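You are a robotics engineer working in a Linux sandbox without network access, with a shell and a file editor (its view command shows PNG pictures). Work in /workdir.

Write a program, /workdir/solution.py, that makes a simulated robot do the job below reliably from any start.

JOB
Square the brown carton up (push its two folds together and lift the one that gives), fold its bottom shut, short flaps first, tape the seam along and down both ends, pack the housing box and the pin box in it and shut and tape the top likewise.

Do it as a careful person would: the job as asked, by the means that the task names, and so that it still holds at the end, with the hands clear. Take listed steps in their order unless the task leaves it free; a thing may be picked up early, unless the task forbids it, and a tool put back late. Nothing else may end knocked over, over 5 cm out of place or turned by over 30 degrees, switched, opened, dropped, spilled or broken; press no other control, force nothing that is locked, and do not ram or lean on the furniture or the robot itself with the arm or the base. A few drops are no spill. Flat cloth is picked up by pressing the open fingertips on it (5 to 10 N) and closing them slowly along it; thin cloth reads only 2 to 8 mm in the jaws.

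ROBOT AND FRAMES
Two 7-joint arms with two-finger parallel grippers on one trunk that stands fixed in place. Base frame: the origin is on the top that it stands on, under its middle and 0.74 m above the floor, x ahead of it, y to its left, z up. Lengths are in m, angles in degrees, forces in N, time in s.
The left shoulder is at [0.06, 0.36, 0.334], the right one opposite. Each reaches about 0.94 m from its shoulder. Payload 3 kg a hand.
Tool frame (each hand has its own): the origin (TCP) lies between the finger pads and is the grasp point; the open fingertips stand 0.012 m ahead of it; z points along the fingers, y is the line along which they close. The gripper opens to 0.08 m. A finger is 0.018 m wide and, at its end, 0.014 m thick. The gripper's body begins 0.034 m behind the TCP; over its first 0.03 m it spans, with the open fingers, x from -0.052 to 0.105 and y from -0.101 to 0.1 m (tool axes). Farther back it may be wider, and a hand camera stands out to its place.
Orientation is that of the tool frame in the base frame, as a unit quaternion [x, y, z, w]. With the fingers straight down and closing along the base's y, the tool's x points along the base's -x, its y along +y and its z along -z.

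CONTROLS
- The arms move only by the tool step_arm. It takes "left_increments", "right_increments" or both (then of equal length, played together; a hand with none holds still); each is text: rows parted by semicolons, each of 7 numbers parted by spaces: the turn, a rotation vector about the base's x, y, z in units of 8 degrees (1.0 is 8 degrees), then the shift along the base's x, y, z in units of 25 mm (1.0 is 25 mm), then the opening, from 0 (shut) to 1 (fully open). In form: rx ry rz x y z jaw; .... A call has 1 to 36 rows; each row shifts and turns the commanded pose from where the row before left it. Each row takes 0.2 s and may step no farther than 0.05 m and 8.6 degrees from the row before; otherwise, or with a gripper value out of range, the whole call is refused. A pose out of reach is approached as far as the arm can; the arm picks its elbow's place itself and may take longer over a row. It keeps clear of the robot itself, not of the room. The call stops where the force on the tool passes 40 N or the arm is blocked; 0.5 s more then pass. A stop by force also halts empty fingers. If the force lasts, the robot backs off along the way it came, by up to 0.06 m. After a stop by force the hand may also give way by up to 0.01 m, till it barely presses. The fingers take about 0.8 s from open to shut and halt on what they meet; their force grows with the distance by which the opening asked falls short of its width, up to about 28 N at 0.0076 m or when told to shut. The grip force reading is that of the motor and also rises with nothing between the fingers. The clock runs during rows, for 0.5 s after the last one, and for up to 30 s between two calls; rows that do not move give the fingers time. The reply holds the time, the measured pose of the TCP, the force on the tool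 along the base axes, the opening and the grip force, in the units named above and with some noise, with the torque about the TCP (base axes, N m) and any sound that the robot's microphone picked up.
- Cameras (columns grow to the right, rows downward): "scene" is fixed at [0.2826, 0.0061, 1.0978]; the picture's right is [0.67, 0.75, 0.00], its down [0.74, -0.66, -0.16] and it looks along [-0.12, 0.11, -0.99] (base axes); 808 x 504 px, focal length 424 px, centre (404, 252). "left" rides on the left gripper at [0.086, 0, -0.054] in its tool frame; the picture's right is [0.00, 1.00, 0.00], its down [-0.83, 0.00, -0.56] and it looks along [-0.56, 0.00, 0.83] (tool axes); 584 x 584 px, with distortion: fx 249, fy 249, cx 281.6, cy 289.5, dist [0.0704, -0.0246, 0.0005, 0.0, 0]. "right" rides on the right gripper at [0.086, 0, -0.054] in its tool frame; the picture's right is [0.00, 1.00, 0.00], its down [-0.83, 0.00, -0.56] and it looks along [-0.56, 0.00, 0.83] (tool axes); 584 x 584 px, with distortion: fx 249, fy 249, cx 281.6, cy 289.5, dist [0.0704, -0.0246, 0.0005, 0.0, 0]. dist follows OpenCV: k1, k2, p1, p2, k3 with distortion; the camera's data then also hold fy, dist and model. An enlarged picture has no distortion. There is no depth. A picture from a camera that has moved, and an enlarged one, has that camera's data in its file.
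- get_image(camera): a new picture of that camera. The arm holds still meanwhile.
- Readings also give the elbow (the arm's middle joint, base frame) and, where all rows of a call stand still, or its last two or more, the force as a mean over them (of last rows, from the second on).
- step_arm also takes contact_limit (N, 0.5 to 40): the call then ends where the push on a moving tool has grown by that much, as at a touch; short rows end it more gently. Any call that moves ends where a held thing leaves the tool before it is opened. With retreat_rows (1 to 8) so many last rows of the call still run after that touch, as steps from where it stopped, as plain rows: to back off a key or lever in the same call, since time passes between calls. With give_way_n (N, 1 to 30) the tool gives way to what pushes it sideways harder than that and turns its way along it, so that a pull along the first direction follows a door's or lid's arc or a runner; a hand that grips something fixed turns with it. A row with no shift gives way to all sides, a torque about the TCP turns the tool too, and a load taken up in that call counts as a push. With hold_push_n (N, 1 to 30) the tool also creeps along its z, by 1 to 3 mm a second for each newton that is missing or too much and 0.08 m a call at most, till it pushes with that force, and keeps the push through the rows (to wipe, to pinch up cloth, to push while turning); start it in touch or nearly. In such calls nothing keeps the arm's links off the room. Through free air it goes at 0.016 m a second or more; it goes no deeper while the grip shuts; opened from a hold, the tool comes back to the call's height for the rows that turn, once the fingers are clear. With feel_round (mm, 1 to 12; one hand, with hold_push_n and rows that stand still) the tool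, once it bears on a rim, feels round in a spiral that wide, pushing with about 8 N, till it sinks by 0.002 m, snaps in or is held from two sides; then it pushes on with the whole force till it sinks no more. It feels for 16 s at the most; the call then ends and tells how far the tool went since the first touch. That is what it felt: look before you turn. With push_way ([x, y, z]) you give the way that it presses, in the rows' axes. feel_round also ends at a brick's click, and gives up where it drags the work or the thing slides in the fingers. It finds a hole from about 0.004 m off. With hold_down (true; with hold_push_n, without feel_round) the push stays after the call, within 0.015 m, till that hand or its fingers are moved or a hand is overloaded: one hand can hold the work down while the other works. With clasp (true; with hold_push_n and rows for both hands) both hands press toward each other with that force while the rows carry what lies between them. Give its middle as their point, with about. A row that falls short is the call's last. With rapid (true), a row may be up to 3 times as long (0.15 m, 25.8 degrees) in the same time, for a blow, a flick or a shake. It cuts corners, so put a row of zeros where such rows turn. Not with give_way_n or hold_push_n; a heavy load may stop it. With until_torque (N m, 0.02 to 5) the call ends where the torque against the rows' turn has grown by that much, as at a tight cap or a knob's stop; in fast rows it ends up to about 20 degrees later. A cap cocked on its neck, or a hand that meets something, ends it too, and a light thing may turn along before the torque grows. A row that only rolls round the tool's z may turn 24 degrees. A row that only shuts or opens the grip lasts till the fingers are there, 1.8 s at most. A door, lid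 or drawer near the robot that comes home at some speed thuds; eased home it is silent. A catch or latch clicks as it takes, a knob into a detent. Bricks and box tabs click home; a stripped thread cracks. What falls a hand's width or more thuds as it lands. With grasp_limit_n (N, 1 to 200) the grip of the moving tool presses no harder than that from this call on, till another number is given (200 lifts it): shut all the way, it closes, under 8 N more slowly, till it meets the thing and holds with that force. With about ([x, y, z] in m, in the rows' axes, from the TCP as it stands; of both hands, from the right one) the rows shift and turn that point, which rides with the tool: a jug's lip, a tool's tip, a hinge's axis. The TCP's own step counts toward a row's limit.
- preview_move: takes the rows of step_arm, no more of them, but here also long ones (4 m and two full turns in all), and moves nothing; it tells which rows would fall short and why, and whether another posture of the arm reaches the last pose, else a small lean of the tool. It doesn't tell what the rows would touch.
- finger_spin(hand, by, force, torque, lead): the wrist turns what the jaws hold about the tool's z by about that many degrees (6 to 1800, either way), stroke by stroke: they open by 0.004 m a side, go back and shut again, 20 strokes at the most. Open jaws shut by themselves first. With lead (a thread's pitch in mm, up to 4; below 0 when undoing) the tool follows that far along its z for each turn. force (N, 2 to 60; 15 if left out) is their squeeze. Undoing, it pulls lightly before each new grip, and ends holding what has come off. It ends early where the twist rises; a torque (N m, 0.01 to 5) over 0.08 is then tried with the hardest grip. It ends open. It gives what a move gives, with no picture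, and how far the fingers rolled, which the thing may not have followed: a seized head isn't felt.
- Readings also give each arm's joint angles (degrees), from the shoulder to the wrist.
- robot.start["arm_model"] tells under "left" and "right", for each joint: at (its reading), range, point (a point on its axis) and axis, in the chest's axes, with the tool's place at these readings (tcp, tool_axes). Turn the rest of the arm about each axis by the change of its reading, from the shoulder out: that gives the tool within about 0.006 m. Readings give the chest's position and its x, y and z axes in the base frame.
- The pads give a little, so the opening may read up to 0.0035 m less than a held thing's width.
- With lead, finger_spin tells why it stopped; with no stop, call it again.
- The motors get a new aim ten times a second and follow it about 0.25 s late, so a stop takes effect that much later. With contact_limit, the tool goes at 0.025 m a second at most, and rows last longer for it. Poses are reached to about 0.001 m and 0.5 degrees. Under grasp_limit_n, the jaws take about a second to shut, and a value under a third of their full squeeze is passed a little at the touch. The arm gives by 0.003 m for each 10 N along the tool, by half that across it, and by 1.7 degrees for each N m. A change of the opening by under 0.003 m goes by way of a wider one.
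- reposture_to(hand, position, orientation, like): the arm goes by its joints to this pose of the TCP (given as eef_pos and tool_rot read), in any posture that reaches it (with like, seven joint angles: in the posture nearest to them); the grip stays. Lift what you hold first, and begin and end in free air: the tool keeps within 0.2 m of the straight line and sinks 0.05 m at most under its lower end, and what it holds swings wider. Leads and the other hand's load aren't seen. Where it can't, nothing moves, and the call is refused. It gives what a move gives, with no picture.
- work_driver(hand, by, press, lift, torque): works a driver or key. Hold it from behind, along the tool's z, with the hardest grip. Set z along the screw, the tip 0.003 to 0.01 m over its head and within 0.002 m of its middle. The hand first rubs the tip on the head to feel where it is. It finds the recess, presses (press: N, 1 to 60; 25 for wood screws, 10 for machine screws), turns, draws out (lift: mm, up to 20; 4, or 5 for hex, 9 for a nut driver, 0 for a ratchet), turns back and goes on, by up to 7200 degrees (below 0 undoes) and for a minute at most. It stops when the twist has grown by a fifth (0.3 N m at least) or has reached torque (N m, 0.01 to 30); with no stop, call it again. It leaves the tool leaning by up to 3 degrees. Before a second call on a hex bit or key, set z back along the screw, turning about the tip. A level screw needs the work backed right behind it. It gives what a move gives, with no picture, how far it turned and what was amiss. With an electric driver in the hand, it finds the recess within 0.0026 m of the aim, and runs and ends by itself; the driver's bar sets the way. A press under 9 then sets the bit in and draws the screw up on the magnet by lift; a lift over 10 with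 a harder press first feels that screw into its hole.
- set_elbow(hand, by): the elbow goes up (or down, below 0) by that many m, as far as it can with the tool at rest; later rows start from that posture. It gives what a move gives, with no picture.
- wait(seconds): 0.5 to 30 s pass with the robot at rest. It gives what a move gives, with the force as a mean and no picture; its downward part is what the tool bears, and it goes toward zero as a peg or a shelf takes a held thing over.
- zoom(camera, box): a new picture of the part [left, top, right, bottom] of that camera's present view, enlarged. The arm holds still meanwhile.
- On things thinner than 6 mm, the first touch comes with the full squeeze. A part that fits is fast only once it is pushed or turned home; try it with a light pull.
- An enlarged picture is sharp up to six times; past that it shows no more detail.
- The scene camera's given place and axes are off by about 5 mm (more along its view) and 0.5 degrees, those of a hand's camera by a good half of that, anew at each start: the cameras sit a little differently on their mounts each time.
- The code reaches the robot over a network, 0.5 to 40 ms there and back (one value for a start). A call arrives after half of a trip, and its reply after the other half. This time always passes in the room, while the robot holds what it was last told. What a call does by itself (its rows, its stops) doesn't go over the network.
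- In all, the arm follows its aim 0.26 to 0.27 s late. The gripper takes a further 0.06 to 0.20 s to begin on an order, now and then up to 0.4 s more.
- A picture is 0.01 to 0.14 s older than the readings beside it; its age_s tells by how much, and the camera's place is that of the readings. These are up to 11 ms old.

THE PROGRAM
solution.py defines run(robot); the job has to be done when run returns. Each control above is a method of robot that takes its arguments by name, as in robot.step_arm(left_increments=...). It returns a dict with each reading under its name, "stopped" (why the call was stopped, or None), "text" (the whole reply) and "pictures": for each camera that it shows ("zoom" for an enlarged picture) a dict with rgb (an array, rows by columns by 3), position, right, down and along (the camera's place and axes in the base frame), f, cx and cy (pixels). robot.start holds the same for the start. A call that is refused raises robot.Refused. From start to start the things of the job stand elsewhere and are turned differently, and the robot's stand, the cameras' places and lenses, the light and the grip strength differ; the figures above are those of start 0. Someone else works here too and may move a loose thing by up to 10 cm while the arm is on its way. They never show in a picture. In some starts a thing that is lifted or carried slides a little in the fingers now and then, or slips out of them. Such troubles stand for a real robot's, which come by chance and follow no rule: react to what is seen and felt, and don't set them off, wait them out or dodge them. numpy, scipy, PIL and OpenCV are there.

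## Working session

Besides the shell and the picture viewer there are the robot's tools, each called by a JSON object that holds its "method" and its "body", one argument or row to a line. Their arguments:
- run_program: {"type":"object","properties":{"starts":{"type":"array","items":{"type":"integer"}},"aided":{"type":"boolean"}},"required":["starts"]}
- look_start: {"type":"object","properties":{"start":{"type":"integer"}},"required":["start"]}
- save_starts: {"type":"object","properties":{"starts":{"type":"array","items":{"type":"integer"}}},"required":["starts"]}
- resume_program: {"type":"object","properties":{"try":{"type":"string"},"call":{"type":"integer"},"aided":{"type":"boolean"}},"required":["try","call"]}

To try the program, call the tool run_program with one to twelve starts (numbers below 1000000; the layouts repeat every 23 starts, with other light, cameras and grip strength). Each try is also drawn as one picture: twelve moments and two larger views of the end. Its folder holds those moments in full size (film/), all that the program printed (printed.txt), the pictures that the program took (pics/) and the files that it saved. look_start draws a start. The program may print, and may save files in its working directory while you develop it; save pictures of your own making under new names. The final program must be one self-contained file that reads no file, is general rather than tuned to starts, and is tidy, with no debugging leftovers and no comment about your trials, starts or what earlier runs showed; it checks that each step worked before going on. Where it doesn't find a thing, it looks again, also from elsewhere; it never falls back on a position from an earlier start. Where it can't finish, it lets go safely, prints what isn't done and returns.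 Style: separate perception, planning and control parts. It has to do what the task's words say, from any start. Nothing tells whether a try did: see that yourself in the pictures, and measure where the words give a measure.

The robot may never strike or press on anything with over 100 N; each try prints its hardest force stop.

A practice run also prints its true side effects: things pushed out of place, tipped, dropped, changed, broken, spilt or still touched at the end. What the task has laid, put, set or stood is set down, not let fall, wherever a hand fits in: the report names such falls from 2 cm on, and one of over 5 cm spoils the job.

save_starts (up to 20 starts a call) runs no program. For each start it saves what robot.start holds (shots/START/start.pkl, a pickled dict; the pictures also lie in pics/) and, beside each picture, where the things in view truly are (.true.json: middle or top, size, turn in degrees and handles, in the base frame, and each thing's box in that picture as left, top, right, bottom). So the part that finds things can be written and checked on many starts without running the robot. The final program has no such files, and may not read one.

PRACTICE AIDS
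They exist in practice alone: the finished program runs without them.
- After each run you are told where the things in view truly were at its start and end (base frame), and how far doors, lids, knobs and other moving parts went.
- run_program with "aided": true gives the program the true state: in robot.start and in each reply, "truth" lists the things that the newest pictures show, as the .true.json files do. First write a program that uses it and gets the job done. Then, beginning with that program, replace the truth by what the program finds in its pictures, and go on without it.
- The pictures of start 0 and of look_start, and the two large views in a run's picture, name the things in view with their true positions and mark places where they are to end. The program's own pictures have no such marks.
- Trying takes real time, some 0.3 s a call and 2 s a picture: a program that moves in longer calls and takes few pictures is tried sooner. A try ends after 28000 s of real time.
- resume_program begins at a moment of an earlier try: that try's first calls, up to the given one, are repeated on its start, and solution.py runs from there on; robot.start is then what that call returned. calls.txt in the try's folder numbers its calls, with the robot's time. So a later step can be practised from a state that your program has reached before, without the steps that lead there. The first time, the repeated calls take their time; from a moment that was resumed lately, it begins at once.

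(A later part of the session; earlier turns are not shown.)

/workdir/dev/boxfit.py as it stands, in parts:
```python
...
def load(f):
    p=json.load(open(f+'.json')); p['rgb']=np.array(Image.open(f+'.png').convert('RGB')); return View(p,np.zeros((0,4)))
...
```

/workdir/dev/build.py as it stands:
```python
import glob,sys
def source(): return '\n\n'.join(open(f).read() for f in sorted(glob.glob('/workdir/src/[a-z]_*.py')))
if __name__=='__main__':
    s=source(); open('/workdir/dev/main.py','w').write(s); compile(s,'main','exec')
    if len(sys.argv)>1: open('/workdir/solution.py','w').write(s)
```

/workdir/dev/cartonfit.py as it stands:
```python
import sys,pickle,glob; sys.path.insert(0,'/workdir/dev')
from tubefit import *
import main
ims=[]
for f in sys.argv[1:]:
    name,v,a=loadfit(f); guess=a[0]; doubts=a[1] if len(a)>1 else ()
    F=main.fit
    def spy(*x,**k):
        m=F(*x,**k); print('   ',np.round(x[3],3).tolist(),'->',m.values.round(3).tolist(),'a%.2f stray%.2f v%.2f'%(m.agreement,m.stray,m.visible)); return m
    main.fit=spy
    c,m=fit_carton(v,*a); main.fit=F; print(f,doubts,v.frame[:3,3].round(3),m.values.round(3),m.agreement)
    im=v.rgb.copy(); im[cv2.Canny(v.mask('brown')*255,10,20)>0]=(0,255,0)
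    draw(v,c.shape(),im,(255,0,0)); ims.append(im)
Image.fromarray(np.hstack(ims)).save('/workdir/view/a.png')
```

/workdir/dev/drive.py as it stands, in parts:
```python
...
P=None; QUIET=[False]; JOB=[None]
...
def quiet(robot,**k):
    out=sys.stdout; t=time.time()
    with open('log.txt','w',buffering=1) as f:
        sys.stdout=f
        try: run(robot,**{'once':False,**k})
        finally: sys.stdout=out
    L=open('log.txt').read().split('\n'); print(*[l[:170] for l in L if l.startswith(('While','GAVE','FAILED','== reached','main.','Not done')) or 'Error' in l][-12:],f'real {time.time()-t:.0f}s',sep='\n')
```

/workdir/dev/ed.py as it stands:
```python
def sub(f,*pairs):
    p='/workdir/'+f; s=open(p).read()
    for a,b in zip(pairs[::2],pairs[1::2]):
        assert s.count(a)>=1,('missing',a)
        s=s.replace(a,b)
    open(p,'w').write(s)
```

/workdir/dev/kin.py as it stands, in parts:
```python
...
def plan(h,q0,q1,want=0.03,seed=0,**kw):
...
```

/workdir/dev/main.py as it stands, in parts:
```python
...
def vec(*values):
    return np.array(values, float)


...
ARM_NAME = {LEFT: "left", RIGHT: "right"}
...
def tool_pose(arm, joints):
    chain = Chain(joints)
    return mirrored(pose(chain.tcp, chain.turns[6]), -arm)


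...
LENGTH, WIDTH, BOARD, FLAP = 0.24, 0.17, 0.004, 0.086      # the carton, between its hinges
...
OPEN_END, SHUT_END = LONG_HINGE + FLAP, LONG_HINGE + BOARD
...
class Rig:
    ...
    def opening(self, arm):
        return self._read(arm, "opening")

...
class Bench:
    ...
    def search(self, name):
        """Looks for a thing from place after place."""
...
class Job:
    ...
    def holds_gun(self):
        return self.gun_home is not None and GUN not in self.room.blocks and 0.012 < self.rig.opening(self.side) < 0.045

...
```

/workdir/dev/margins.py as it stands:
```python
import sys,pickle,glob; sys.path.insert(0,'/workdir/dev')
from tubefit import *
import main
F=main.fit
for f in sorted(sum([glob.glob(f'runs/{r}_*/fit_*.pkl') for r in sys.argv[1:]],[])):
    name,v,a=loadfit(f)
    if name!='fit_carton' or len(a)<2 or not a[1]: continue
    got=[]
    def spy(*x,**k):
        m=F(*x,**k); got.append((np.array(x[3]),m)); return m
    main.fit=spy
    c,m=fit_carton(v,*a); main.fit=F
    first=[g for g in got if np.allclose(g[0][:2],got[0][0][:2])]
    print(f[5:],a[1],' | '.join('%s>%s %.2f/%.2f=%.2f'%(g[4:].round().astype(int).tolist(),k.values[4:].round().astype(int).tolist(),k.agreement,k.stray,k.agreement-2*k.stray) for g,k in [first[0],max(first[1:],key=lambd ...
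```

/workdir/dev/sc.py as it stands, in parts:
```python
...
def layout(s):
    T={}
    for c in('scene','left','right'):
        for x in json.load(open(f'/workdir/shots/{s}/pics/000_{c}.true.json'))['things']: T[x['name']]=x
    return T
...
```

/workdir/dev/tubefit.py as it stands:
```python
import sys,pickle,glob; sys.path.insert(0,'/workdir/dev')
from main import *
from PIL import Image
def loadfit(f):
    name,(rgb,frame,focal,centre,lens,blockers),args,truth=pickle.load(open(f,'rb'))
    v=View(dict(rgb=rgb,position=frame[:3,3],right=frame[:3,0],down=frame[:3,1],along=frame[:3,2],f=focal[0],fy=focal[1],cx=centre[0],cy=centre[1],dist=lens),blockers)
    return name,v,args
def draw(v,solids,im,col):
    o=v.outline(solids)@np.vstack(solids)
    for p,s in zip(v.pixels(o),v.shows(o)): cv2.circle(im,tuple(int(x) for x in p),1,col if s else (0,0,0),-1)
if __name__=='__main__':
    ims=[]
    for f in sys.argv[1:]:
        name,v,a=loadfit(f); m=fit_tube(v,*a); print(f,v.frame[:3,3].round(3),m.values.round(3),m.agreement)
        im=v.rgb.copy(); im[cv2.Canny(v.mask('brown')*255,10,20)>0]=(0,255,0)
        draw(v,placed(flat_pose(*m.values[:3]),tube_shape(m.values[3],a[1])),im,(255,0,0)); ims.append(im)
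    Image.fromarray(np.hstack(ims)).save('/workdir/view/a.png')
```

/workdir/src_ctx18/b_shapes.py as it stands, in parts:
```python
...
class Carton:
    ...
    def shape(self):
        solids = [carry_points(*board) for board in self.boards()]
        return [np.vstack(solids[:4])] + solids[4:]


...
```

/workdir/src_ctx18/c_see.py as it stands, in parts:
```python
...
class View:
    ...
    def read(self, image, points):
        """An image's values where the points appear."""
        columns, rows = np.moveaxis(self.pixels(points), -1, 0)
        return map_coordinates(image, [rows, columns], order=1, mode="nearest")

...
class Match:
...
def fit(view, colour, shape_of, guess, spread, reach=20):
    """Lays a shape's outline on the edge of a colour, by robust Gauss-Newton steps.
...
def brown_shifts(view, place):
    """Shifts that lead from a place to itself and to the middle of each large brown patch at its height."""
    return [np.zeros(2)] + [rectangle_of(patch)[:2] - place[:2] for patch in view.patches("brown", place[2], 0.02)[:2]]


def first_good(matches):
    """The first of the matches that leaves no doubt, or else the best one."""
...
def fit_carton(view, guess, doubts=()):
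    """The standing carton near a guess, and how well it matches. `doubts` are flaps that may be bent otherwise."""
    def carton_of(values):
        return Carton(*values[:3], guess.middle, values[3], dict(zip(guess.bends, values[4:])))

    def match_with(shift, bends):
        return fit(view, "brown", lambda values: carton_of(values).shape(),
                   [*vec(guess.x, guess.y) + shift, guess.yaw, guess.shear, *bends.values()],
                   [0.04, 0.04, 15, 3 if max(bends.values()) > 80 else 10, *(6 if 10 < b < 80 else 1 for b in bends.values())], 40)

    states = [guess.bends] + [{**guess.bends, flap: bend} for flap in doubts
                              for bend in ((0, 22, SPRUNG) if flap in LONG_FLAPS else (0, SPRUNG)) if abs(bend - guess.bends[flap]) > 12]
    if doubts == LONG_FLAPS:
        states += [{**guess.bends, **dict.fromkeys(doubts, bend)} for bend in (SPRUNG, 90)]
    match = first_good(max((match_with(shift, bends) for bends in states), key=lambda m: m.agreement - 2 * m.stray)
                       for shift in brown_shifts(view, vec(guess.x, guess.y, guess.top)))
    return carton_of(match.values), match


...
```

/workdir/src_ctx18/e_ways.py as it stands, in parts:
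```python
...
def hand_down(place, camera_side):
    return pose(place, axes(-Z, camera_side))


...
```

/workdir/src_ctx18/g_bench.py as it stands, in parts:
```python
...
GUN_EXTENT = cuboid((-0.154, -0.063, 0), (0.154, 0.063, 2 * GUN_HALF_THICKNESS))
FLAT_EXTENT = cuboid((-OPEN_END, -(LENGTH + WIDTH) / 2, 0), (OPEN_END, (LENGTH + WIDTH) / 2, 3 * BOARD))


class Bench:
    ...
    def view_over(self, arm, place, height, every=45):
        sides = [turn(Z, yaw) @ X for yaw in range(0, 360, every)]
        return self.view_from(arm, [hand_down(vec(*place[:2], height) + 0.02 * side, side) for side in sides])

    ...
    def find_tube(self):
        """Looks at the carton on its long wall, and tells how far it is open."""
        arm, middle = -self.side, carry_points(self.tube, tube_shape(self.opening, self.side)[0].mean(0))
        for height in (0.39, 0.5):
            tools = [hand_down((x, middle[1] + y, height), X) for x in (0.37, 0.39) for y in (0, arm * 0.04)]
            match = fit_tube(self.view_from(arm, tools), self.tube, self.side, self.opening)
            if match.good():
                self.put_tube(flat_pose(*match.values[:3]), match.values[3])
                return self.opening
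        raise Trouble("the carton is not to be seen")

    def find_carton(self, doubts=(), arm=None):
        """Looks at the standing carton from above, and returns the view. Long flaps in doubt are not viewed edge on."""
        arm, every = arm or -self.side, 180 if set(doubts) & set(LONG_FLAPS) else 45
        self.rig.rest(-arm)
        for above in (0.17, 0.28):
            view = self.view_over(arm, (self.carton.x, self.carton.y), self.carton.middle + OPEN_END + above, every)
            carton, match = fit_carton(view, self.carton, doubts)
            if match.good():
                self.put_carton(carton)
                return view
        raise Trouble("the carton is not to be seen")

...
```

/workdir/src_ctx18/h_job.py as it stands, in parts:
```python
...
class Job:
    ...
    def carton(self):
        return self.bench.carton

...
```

```bash
cd /workdir; sleep 60; pgrep -f margins.py; cat /tmp/m10*.txt | python3 -c "
import sys,re
rows=[]
for l in sys.stdin:
    m=re.findall(r'=(-?[0-9.]+)',l)
    if len(m)==2: rows.append((float(m[0])-float(m[1]),l.strip()))
print(len(rows))
for d,l in sorted(rows):
    if d<0.16: print('%.2f'%d,l[:190])
" | head -60
```

```text
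433
-0.81 107_start148/fit_0197.pkl ['-y'] [0, 43, 1, 3]>[1, 43, 1, 3] 0.59/0.23=0.13 | [0, 0, 1, 3]>[1, 1, 0, 2] 0.94/0.00=0.94
-0.47 101_start35/fit_0215.pkl ['+x'] [95, 95, 46, -1]>[95, 95, 50, -1] 0.79/0.13=0.52 | [95, 95, 22, -1]>[95, 95, 15, -1] 0.99/0.00=0.99
-0.37 100_start131/fit_0556.pkl ['+x'] [95, 95, 46, -1]>[95, 95, 45, -1] 0.83/0.10=0.63 | [95, 95, 22, -1]>[95, 95, 23, -1] 1.00/0.00=1.00
-0.27 101_start35/fit_0234.pkl ['-x'] [95, 94, 47, 46]>[95, 95, 46, 49] 0.36/0.33=-0.30 | [95, 94, 47, 22]>[95, 95, 47, 16] 0.54/0.29=-0.03
-0.13 101_start35/fit_0247.pkl ('+x', '-x') [95, 94, 90, 89]>[95, 94, 91, 89] 0.92/0.04=0.85 | [95, 94, 90, 46]>[95, 94, 91, 45] 0.98/0.00=0.98
-0.03 101_start35/fit_0223.pkl ('+x', '-x') [95, 95, 15, -1]>[95, 94, 17, -1] 0.91/0.06=0.79 | [95, 95, 46, -1]>[95, 94, 47, -2] 0.93/0.05=0.82
-0.03 107_start148/fit_0185.pkl ['-y'] [0, 0, 0, 0]>[0, 0, 0, 0] 0.87/0.09=0.68 | [0, 46, 0, 0]>[0, 43, 1, 3] 0.80/0.05=0.71
-0.02 101_start35/fit_0244.pkl ('+x', '-x') [95, 94, 47, 46]>[95, 94, 47, 46] 0.94/0.05=0.84 | [95, 94, 90, 90]>[95, 94, 90, 89] 0.92/0.03=0.86
-0.02 107_start143/fit_0236.pkl ('+x', '-x') [95, 95, 0, -2]>[95, 95, 0, -2] 0.91/0.02=0.87 | [95, 95, 22, -2]>[95, 95, 0, -2] 0.93/0.02=0.89
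-0.01 100_start105/fit_0237.pkl ('+x', '-x') [95, 95, 47, 50]>[95, 95, 48, 48] 0.97/0.00=0.97 | [95, 95, 46, 46]>[95, 95, 48, 48] 0.98/0.00=0.98
-0.01 106_start37/fit_0265.pkl ('+x', '-x') [95, 95, 48, 50]>[95, 95, 48, 48] 0.98/0.00=0.98 | [95, 95, 46, 46]>[95, 95, 48, 47] 0.99/0.00=0.99
-0.01 107_start143/fit_0554.pkl ('+x', '-x') [95, 95, -1, -1]>[95, 95, -1, -1] 0.98/0.00=0.98 | [95, 95, 22, -1]>[95, 95, 0, -1] 0.99/0.00=0.99
-0.01 107_start149/fit_0243.pkl ('+x', '-x') [95, 95, 1, -2]>[95, 95, 1, -1] 0.95/0.02=0.92 | [95, 95, 22, -2]>[95, 95, 2, -2] 0.95/0.01=0.93
-0.01 107_start160/fit_0242.pkl ('+x', '-x') [95, 95, -2, -1]>[95, 95, -1, -1] 0.97/0.00=0.97 | [95, 95, 22, -1]>[95, 95, 0, -1] 0.98/0.00=0.98
0.00 100_start105/fit_0213.pkl ('+x', '-x') [95, 95, -1, -1]>[95, 95, -1, -1] 0.98/0.00=0.98 | [95, 95, -1, 22]>[95, 95, -1, 0] 0.98/0.00=0.98
0.00 100_start105/fit_0575.pkl ('+x', '-x') [95, 95, 47, 50]>[95, 95, 47, 48] 0.99/0.00=0.99 | [95, 95, 46, 46]>[95, 95, 47, 48] 0.99/0.00=0.99
0.00 100_start118/fit_0248.pkl ('+x', '-x') [95, 95, 49, 52]>[95, 95, 49, 49] 0.99/0.00=0.99 | [95, 95, 46, 46]>[95, 95, 49, 49] 0.99/0.00=0.99
0.00 100_start118/fit_0308.pkl ('+x', '-x') [95, 95, 46, 50]>[95, 95, 55, 55] 1.00/0.00=1.00 | [95, 95, 46, 46]>[95, 95, 55, 55] 1.00/0.00=1.00
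0.00 100_start118/fit_0571.pkl ('+x', '-x') [95, 95, 0, 0]>[95, 95, 1, 1] 0.96/0.00=0.96 | [95, 95, 0, 22]>[95, 95, 0, 3] 0.96/0.00=0.96
0.00 100_start118/fit_0598.pkl ('+x', '-x') [95, 95, 49, 52]>[95, 95, 48, 51] 0.98/0.00=0.98 | [95, 95, 46, 46]>[95, 95, 48, 50] 0.98/0.00=0.98
0.00 100_start131/fit_0207.pkl ('+x', '-x') [95, 95, -1, -1]>[95, 95, -1, -2] 0.99/0.00=0.99 | [95, 95, 22, -1]>[95, 95, 0, -2] 0.99/0.00=0.99
0.00 100_start131/fit_0231.pkl ('+x', '-x') [95, 95, 47, 46]>[94, 95, 47, 46] 0.98/0.00=0.98 | [95, 95, 46, 46]>[94, 95, 47, 46] 0.98/0.00=0.98
0.00 100_start131/fit_0564.pkl ('+x', '-x') [95, 95, 23, -1]>[94, 95, 23, -1] 0.97/0.01=0.94 | [95, 95, 23, 22]>[95, 95, 22, 0] 0.96/0.01=0.94
0.00 100_start131/fit_0591.pkl ('+x', '-x') [94, 95, 47, 47]>[94, 95, 48, 47] 0.99/0.00=0.99 | [94, 95, 46, 46]>[94, 95, 47, 47] 0.99/0.00=0.99
0.00 100_start62/fit_0331.pkl ('+x', '-x') [95, 95, -2, -1]>[95, 95, -1, -1] 0.99/0.00=0.99 | [95, 95, 22, -1]>[95, 95, 1, -2] 0.99/0.00=0.99
0.00 100_start62/fit_0358.pkl ('+x', '-x') [95, 95, 48, 48]>[95, 95, 48, 47] 0.98/0.00=0.98 | [95, 95, 46, 46]>[95, 95, 48, 47] 0.98/0.00=0.98
0.00 100_start62/fit_0640.pkl ('+x', '-x') [95, 95, 0, -2]>[95, 95, 1, -2] 0.99/0.00=0.99 | [95, 95, 0, 22]>[95, 95, 0, -1] 0.99/0.00=0.99
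0.00 100_start62/fit_0667.pkl ('+x', '-x') [95, 95, 48, 49]>[95, 95, 47, 48] 1.00/0.00=1.00 | [95, 95, 46, 46]>[95, 95, 47, 48] 1.00/0.00=1.00
0.00 101_start33/fit_0231.pkl ('+x', '-x') [95, 95, 1, -1]>[95, 95, 1, -1] 0.98/0.00=0.98 | [95, 95, 1, 22]>[95, 95, 1, -1] 0.98/0.00=0.98
0.00 101_start33/fit_0258.pkl ('+x', '-x') [95, 95, 48, 48]>[95, 95, 49, 46] 0.96/0.00=0.96 | [95, 95, 46, 46]>[95, 95, 49, 46] 0.96/0.00=0.96
0.00 101_start33/fit_0566.pkl ('+x', '-x') [95, 95, 1, 0]>[95, 95, 1, -1] 0.98/0.00=0.98 | [95, 95, 22, 0]>[95, 95, 1, -1] 0.98/0.00=0.98
0.00 101_start33/fit_0593.pkl ('+x', '-x') [95, 95, 48, 49]>[95, 94, 48, 48] 0.98/0.00=0.98 | [95, 95, 46, 46]>[95, 94, 48, 48] 0.98/0.00=0.98
0.00 101_start35/fit_0601.pkl ('+x', '-x') [95, 95, 47, 47]>[95, 94, 47, 47] 0.99/0.00=0.99 | [95, 95, 46, 46]>[95, 94, 47, 47] 0.99/0.00=0.99
0.00 101_start48/fit_0230.pkl ('+x', '-x') [95, 95, 47, 47]>[95, 95, 46, 47] 0.98/0.00=0.98 | [95, 95, 46, 46]>[95, 95, 46, 47] 0.98/0.00=0.98
0.00 101_start74/fit_0257.pkl ('+x', '-x') [95, 95, 47, 49]>[95, 95, 47, 48] 0.98/0.00=0.98 | [95, 95, 46, 46]>[95, 95, 47, 47] 0.98/0.00=0.98
0.00 101_start74/fit_0553.pkl ('+x', '-x') [95, 95, -1, -2]>[95, 95, 0, -1] 0.99/0.00=0.99 | [95, 95, 22, -2]>[95, 95, 1, -2] 0.99/0.00=0.99
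0.00 101_start74/fit_0580.pkl ('+x', '-x') [95, 95, 47, 48]>[95, 95, 47, 48] 0.99/0.00=0.99 | [95, 95, 46, 46]>[95, 95, 47, 48] 0.99/0.00=0.99
0.00 106_start26/fit_0268.pkl ('+x', '-x') [95, 95, 47, 46]>[95, 95, 47, 46] 0.95/0.00=0.95 | [95, 95, 46, 46]>[95, 95, 47, 46] 0.95/0.00=0.95
0.00 106_start26/fit_0611.pkl ('+x', '-x') [95, 94, 47, 48]>[95, 94, 47, 47] 0.99/0.00=0.99 | [95, 94, 46, 46]>[95, 94, 47, 47] 0.99/0.00=0.99
0.00 106_start32/fit_0286.pkl ('+x', '-x') [95, 95, 48, 50]>[95, 95, 48, 49] 0.98/0.00=0.98 | [95, 95, 46, 46]>[95, 95, 48, 48] 0.98/0.00=0.98
0.00 106_start32/fit_0577.pkl ('+x', '-x') [95, 95, 48, 49]>[95, 94, 48, 49] 1.00/0.00=1.00 | [95, 95, 46, 46]>[95, 94, 48, 49] 1.00/0.00=1.00
0.00 106_start37/fit_0235.pkl ('+x', '-x') [95, 95, 2, -1]>[95, 95, 1, -1] 0.95/0.01=0.94 | [95, 95, 22, -1]>[95, 95, 1, -1] 0.95/0.01=0.94
0.00 106_start37/fit_0550.pkl ('+x', '-x') [95, 95, 0, 0]>[95, 95, 0, -1] 0.99/0.00=0.99 | [95, 95, 22, 0]>[95, 95, 0, -1] 0.99/0.00=0.99
0.00 106_start41/fit_0233.pkl ('+x', '-x') [95, 95, -1, 1]>[95, 95, -1, 1] 0.98/0.00=0.98 | [95, 95, 22, 1]>[95, 95, 0, 0] 0.98/0.00=0.98
0.00 106_start41/fit_0264.pkl ('+x', '-x') [94, 95, 48, 49]>[94, 95, 48, 47] 0.99/0.00=0.99 | [94, 95, 46, 46]>[94, 95, 48, 47] 0.99/0.00=0.99
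0.00 106_start41/fit_0554.pkl ('+x', '-x') [95, 95, 1, -1]>[95, 95, 1, -1] 0.98/0.00=0.97 | [95, 95, 22, -1]>[95, 95, 2, -2] 0.98/0.00=0.97
0.00 106_start41/fit_0585.pkl ('+x', '-x') [94, 95, 47, 49]>[94, 95, 47, 49] 0.99/0.00=0.99 | [94, 95, 46, 46]>[94, 95, 47, 48] 0.99/0.00=0.99
0.00 106_start42/fit_0277.pkl ('+x', '-x') [95, 95, 48, 50]>[95, 95, 48, 48] 0.99/0.00=0.99 | [95, 95, 46, 46]>[95, 95, 48, 48] 0.99/0.00=0.99
0.00 106_start42/fit_0561.pkl ('+x', '-x') [95, 95, 1, 0]>[95, 95, 0, 0] 1.00/0.00=1.00 | [95, 95, 22, 0]>[95, 95, 1, 0] 1.00/0.00=1.00
0.00 106_start42/fit_0592.pkl ('+x', '-x') [94, 95, 47, 49]>[94, 95, 48, 49] 1.00/0.00=1.00 | [94, 95, 46, 46]>[94, 95, 48, 49] 1.00/0.00=1.00
0.00 106_start43/fit_0274.pkl ('+x', '-x') [95, 95, 50, 53]>[95, 95, 48, 49] 0.99/0.00=0.99 | [95, 95, 46, 46]>[95, 95, 48, 49] 0.99/0.00=0.99
0.00 106_start43/fit_0361.pkl ('+x', '-x') [95, 95, 46, 55]>[95, 95, 55, 57] 0.99/0.00=0.99 | [95, 95, 46, 46]>[95, 95, 55, 56] 0.99/0.00=0.99
0.00 106_start43/fit_0650.pkl ('+x', '-x') [95, 95, -1, -1]>[95, 95, -1, 1] 0.97/0.00=0.96 | [95, 95, 22, -1]>[95, 95, 1, 0] 0.96/0.00=0.96
0.00 106_start43/fit_0681.pkl ('+x', '-x') [95, 95, 49, 53]>[95, 95, 48, 51] 0.99/0.00=0.99 | [95, 95, 46, 46]>[95, 95, 48, 50] 0.99/0.00=0.99
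0.00 106_start44/fit_0250.pkl ('+x', '-x') [95, 95, 48, 51]>[95, 94, 49, 48] 0.99/0.00=0.99 | [95, 95, 46, 46]>[95, 94, 49, 48] 0.99/0.00=0.99
0.00 106_start44/fit_0544.pkl ('+x', '-x') [95, 95, -1, -1]>[95, 95, 0, 0] 0.98/0.00=0.98 | [95, 95, 22, -1]>[95, 95, 2, -1] 0.98/0.00=0.98
0.00 106_start44/fit_0575.pkl ('+x', '-x') [95, 94, 48, 51]>[95, 94, 48, 49] 1.00/0.00=1.00 | [95, 94, 46, 46]>[95, 94, 48, 49] 1.00/0.00=1.00
0.00 107_start132/fit_0272.pkl ('+x', '-x') [94, 95, 46, 46]>[94, 95, 46, 46] 0.98/0.00=0.98 | [94, 95, 46, 46]>[94, 95, 46, 46] 0.98/0.00=0.98
0.00 107_start132/fit_0605.pkl ('+x', '-x') [94, 95, 45, 47]>[94, 95, 46, 47] 0.99/0.00=0.99 | [94, 95, 46, 46]>[94, 95, 46, 46] 0.99/0.00=0.99
```

```bash
cd /workdir; cat > /tmp/e1.py <<'E'
import sys; sys.path.insert(0,'/workdir/dev')
from ed import sub
sub('src/c_see.py',
'''    def match_with(shift, bends):
        return fit(view, "brown", lambda values: carton_of(values).shape(),
                   [*vec(guess.x, guess.y) + shift, guess.yaw, guess.shear, *bends.values()],
                   [0.04, 0.04, 15, 3 if max(bends.values()) > 80 else 10, *(6 if 10 < b < 80 else 1 for b in bends.values())], 40)

''',
'''    def match_with(shift, bends):
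        return fit(view, "brown", lambda values: carton_of(values).shape(),
                   [*vec(guess.x, guess.y) + shift, guess.yaw, guess.shear, *bends.values()],
                   [0.04, 0.04, 15, 3 if max(bends.values()) > 80 else 10, *(6 if 10 < b < 80 else 1 for b in bends.values())], 40)

    def likeliest(shift):
        """Other bends than those of the guess have to match clearly better."""
        matches = [match_with(shift, bends) for bends in states]
        return max(matches, key=lambda m: m.agreement - 2 * m.stray + 0.06 * (m is matches[0]))

''',
'''    match = first_good(max((match_with(shift, bends) for bends in states), key=lambda m: m.agreement - 2 * m.stray)
                       for shift in brown_shifts(view, vec(guess.x, guess.y, guess.top)))
''',
'''    match = first_good(map(likeliest, brown_shifts(view, vec(guess.x, guess.y, guess.top))))
''')
sub('src/g_bench.py',
'''        for height in (0.39, 0.5):
            tools = [hand_down((x, middle[1] + y, height), X) for x in (0.37, 0.39) for y in (0, arm * 0.04)]
''',
'''        for aside, higher in OUTLOOKS:
            tools = [hand_down((x, middle[1] + aside + y, 0.39 + higher), X) for x in (0.37, 0.39) for y in (0, arm * 0.04)]
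''',
'''        for above in (0.17, 0.28):
            view = self.view_over(arm, (self.carton.x, self.carton.y), self.carton.middle + OPEN_END + above, every)
''',
'''        for aside, higher in OUTLOOKS:
            view = self.view_over(arm, (self.carton.x, self.carton.y + aside), self.carton.middle + OPEN_END + 0.17 + higher, every)
''',
'''(OPEN_END, (LENGTH + WIDTH) / 2, 3 * BOARD))
''',
'''(OPEN_END, (LENGTH + WIDTH) / 2, 3 * BOARD))
OUTLOOKS = ((0, 0), (0, 0.11), (0.1, 0.11), (-0.1, 0.11))      # aside and higher: where to look for the carton from
''')
E
python3 /tmp/e1.py && python3 dev/build.py && python3 dev/cartonfit.py runs/107_start148/fit_0185.pkl runs/101_start35/fit_0223.pkl runs/101_start35/fit_0244.pkl runs/101_start35/fit_0215.pkl | grep -A1 "^runs"; cat /tmp/m10*.txt | python3 -c "
import sys,re
import numpy as np
for l in sys.stdin:
    m=re.findall(r'>(\[[^]]*\]) [^=]*=(-?[0-9.]+)',l)
    if len(m)==2:
        d=float(m[0][1])-float(m[1][1]); e=np.abs(np.array(eval(m[0][0]))-eval(m[1][0])).max()
        if d<0.1 and e>8: print('%.2f'%d,l.strip()[:170])
"
```

```text
runs/107_start148/fit_0185.pkl ['-y'] [ 0.124 -0.076  0.497] [ 0.199  0.    -0.031 -0.408  0.174 -0.286 -0.012 -0.396] 0.8673469387755102
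    [0.208, 0.004, -2.029, -2.236, 94.872, 94.558, 14.595, -0.92] -> [0.209, 0.003, -2.223, -1.998, 94.872, 94.459, 17.071, -1.414] a0.91 stray0.06 v1.00
--
runs/101_start35/fit_0223.pkl ('+x', '-x') [0.209 0.107 0.498] [ 2.0900e-01  3.0000e-03 -2.2230e+00 -1.9980e+00  9.4872e+01  9.4459e+01
  1.7071e+01 -1.4140e+00] 0.9149797570850202
--
runs/101_start35/fit_0244.pkl ('+x', '-x') [0.21  0.106 0.497] [ 1.9800e-01  3.0000e-03 -1.7370e+00 -1.9460e+00  9.4872e+01  9.4441e+01
  4.6796e+01  4.5795e+01] 0.9367588932806324
--
runs/101_start35/fit_0215.pkl ['+x'] [0.306 0.004 0.496] [ 2.0800e-01  4.0000e-03 -2.0290e+00 -2.2360e+00  9.4872e+01  9.4558e+01
  1.4595e+01 -9.2000e-01] 0.991701244813278
-0.37 100_start131/fit_0556.pkl ['+x'] [95, 95, 46, -1]>[95, 95, 45, -1] 0.83/0.10=0.63 | [95, 95, 22, -1]>[95, 95, 23, -1] 1.00/0.00=1.00
0.02 101_start33/fit_0175.pkl ['-y'] [1, 0, 0, 0]>[1, 0, 1, 0] 0.88/0.07=0.74 | [1, 46, 0, 0]>[1, 42, 2, 3] 0.80/0.04=0.72
-0.47 101_start35/fit_0215.pkl ['+x'] [95, 95, 46, -1]>[95, 95, 50, -1] 0.79/0.13=0.52 | [95, 95, 22, -1]>[95, 95, 15, -1] 0.99/0.00=0.99
-0.03 101_start35/fit_0223.pkl ('+x', '-x') [95, 95, 15, -1]>[95, 94, 17, -1] 0.91/0.06=0.79 | [95, 95, 46, -1]>[95, 94, 47, -2] 0.93/0.05=0.82
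-0.27 101_start35/fit_0234.pkl ['-x'] [95, 94, 47, 46]>[95, 95, 46, 49] 0.36/0.33=-0.30 | [95, 94, 47, 22]>[95, 95, 47, 16] 0.54/0.29=-0.03
-0.02 101_start35/fit_0244.pkl ('+x', '-x') [95, 94, 47, 46]>[95, 94, 47, 46] 0.94/0.05=0.84 | [95, 94, 90, 90]>[95, 94, 90, 89] 0.92/0.03=0.86
-0.13 101_start35/fit_0247.pkl ('+x', '-x') [95, 94, 90, 89]>[95, 94, 91, 89] 0.92/0.04=0.85 | [95, 94, 90, 46]>[95, 94, 91, 45] 0.98/0.00=0.98
-0.03 107_start148/fit_0185.pkl ['-y'] [0, 0, 0, 0]>[0, 0, 0, 0] 0.87/0.09=0.68 | [0, 46, 0, 0]>[0, 43, 1, 3] 0.80/0.05=0.71
-0.81 107_start148/fit_0197.pkl ['-y'] [0, 43, 1, 3]>[1, 43, 1, 3] 0.59/0.23=0.13 | [0, 0, 1, 3]>[1, 1, 0, 2] 0.94/0.00=0.94
0.05 107_start153/fit_0158.pkl ['-y'] [1, 0, 0, 0]>[1, 0, 0, 0] 0.83/0.08=0.66 | [1, 46, 0, 0]>[0, 43, 1, 3] 0.70/0.04=0.61
```

```bash
cd /workdir; cat > dev/faults.py <<'E'
"""practice only: lets a held thing fall after so many metres of carrying, and reports it as a slip."""
import os,re,sys,numpy as np
import drive,main
from main import *
class Faulty:
    def __init__(s,robot,plan):
        s._r=robot; s.start=robot.start; s.Refused=robot.Refused; s.plan=dict(plan); s.held=None; s.gone=0
    def drop(s,arm):
        job=drive.JOB[0]; h=ARM_NAME[arm]; o=min(job.rig.opening(arm)+0.014,0.08)/0.08
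        r=s._r.step_arm(**{h+'_increments':'; '.join(['0 0 0 0 0 0 %.3f'%o]*6)}); print('   FAULT dropped',s.held,'at',r[h+'_eef_pos'],r['text'].split('\n')[-1][:100])
        r=s._r.step_arm(**{h+'_increments':'; '.join(['0 0 0 0 0 0 0']*5)}); r=dict(r); r['stopped']='the held thing left the tool'
        del s.plan[s.held]; s.held=None; drive.P.n+=2; return r
    def __getattr__(s,name):
        f=getattr(s._r,name)
        def call(**kw):
            job=drive.JOB[0]; arm=job.side
            if arm is None or name not in('step_arm','reposture_to'): return f(**kw)
            h=ARM_NAME[arm]; rig=job.rig; now=None
            if job.holds_gun(): now='gun'
            elif job.carton and job.carton.middle<0.1 and len(job.stack)<2 and rig.jaws[arm]==0 and rig.opening(arm)>0.028: now=('first','second')[len(job.stack)]
            if now!=s.held: s.held,s.gone=now,0
            if now not in s.plan: return f(**kw)
            left=s.plan[now]-s.gone
            if name=='reposture_to' and kw['hand']==h:
                line=np.linspace(job.room.joints[arm],kw['like'],30); T=[tool_pose(arm,q) for q in line]
                d=np.r_[0,np.cumsum([np.linalg.norm(a[:3,3]-b[:3,3]) for a,b in zip(T,T[1:])])]
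                if d[-1]<left: r=f(**kw); s.gone+=d[-1]; return r
                i=max(int(np.searchsorted(d,left)),2); f(hand=h,position=T[i][:3,3].tolist(),like=line[i].tolist(),orientation=Rotation.from_matrix(T[i][:3,:3]).as_quat().tolist())
                return s.drop(arm)
            if name=='step_arm' and h+'_increments' in kw:
                rows=kw[h+'_increments'].split(';'); d=np.cumsum([0.025*np.linalg.norm([float(x) for x in r.split()[3:6]]) for r in rows])
                if d[-1]<left: r=f(**kw); s.gone+=d[-1]; return r
                f(**{h+'_increments':';'.join(rows[:int(np.searchsorted(d,left))+1])}); return s.drop(arm)
            return f(**kw)
        return call
def start(): return int(re.search(r'start(\d+)',os.getcwd()).group(1))
E
cat > solution.py <<'E'
import sys; sys.path.insert(0,'/workdir/dev'); import drive, faults
PLANS={0:dict(gun=.10,first=.30),1:dict(gun=.15,second=.30),6:dict(gun=.22,first=.40),7:dict(gun=.32,second=.48),8:dict(gun=.12,first=.47),16:dict(gun=.18,second=.60),
       2:dict(gun=.10,second=.36),3:dict(gun=.15,first=.34),4:dict(gun=.22,second=.44),5:dict(gun=.32,first=.55),9:dict(gun=.12,second=.54),12:dict(gun=.18,first=.25)}
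def run(robot):
    drive.quiet(faults.Faulty(robot,PLANS[faults.start()]),verbose=True,until=9)
E
grep -n "cwd\|getcwd" dev/*.py | head -3; cat dev/d2.sh; sh dev/d2.sh 1 15 2>&1 | tail -8
```

```text
dev/faults.py:36:def start(): return int(re.search(r'start(\d+)',os.getcwd()).group(1))
cd /workdir; python3 dev/build.py; cd dev; export OMP_NUM_THREADS=1 OPENBLAS_NUM_THREADS=1
(python3 dry.py $1 $3 > /tmp/a.txt 2>&1 & python3 dry.py $2 $3 > /tmp/b.txt 2>&1; wait); cat /tmp/a.txt /tmp/b.txt
   pack_boxes/carry_box/reach_box/onward 0.29 jm:13.415 dex:0.077 other:0.009 pin box:-0.000 carton:0.012
   plan 0.49 x0.190 g0.70 h1.00 b0.45 
   tape/run_tape/tack/<genexpr>/onward 0.26 jm:4.136 dex:0.108 other:0.015 pin box:0.009
== 15 side -1 98s
   plan 0.66 x0.190 g0.68 h0.62 b1.00 
   pack_boxes/carry_box/reach_box 0.29 jm:13.415 dex:0.080 other:0.009 housing box:0.032 pin box:-0.008 carton:0.012
   pack_boxes/carry_box/reach_box/onward 0.29 jm:13.415 dex:0.077 other:0.009 pin box:-0.000 carton:0.012
   plan 0.45 x0.180 g0.54 h0.42 b0.65 jm:13.532 dex:0.078 base:0.014 self:0.016 other:-0.047 pin box:0.022 leaflet:0.023 | jm:10.017 dex:0.017 post:0.024 carton:0.015 | jm:10.476 dex:0.094 post:0.021 carton:0.032
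```

```bash
cd /workdir; ls shots/0 shots/0/pics; python3 - <<'E'
import pickle
for s in (0,1,6,7,8,16,2,3,4,5,9,12):
    d=pickle.load(open(f'shots/{s}/start.pkl','rb')); print(s,d['left_eef_pos'],d['right_eef_pos'],d['pictures']['scene']['position'])
E
```

```text
shots/0:
pics
start.pkl

shots/0/pics:
000_left.json
000_left.png
000_left.true.json
000_right.json
000_right.png
000_right.true.json
000_scene.json
000_scene.png
000_scene.true.json
0 [0.4681, 0.473, 0.3409] [0.547, -0.0174, 0.3337] [0.2826 0.0061 1.0978]
1 [0.5292, 0.4137, 0.2692] [0.558, -0.044, 0.3317] [ 0.3757 -0.0835  1.0578]
6 [0.5716, 0.3369, 0.3171] [0.5183, -0.0792, 0.329] [0.3484 0.0066 1.0886]
7 [0.4889, 0.2403, 0.3386] [0.6458, -0.1943, 0.2838] [ 0.4417 -0.0524  1.1057]
8 [0.5311, 0.4424, 0.3435] [0.6773, -0.0939, 0.2658] [0.6018 0.0596 1.0557]
16 [0.4762, 0.474, 0.2914] [0.5709, 0.0064, 0.2793] [0.2978 0.0455 1.0984]
2 [0.6076, -0.0355, 0.2461] [0.4719, -0.4634, 0.281] [-0.0585 -0.0612  1.0709]
3 [0.5837, 0.3, 0.334] [0.5137, -0.1411, 0.3426] [-0.0794 -0.0572  1.1189]
4 [0.6382, 0.271, 0.2884] [0.5007, -0.2179, 0.2551] [-0.049   0.0036  1.1048]
5 [0.5144, -0.0374, 0.3064] [0.4531, -0.4961, 0.3017] [ 0.0085 -0.111   1.0757]
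9 [0.5525, -0.0898, 0.3131] [0.4466, -0.5216, 0.3032] [-0.0261  0.0512  1.019 ]
12 [0.5226, 0.0599, 0.3167] [0.4165, -0.4101, 0.3364] [ 0.0273 -0.0402  1.0823]
```

```bash
cd /workdir; python3 - <<'E'
s=open('dev/faults.py').read()
s=s[:s.index('def start()')]+'''def layout(robot,among):
    import pickle
    def off(k):
        d=pickle.load(open(f'/workdir/shots/{k}/start.pkl','rb')); return sum(np.abs(np.subtract(d[h],robot.start[h])).sum() for h in('left_eef_pos','right_eef_pos'))
    return min(among,key=off)
'''
open('dev/faults.py','w').write(s)
s=open('solution.py').read().replace('faults.start()','faults.layout(robot,PLANS)'); open('solution.py','w').write(s)
E
cp solution.py dev/faultwrap.py; python3 -c "
import sys; sys.path.insert(0,'dev'); import solution, faults, pickle
class R: start=pickle.load(open('shots/7/start.pkl','rb'))
print(faults.layout(R,solution.PLANS))"
```

```text
7
```

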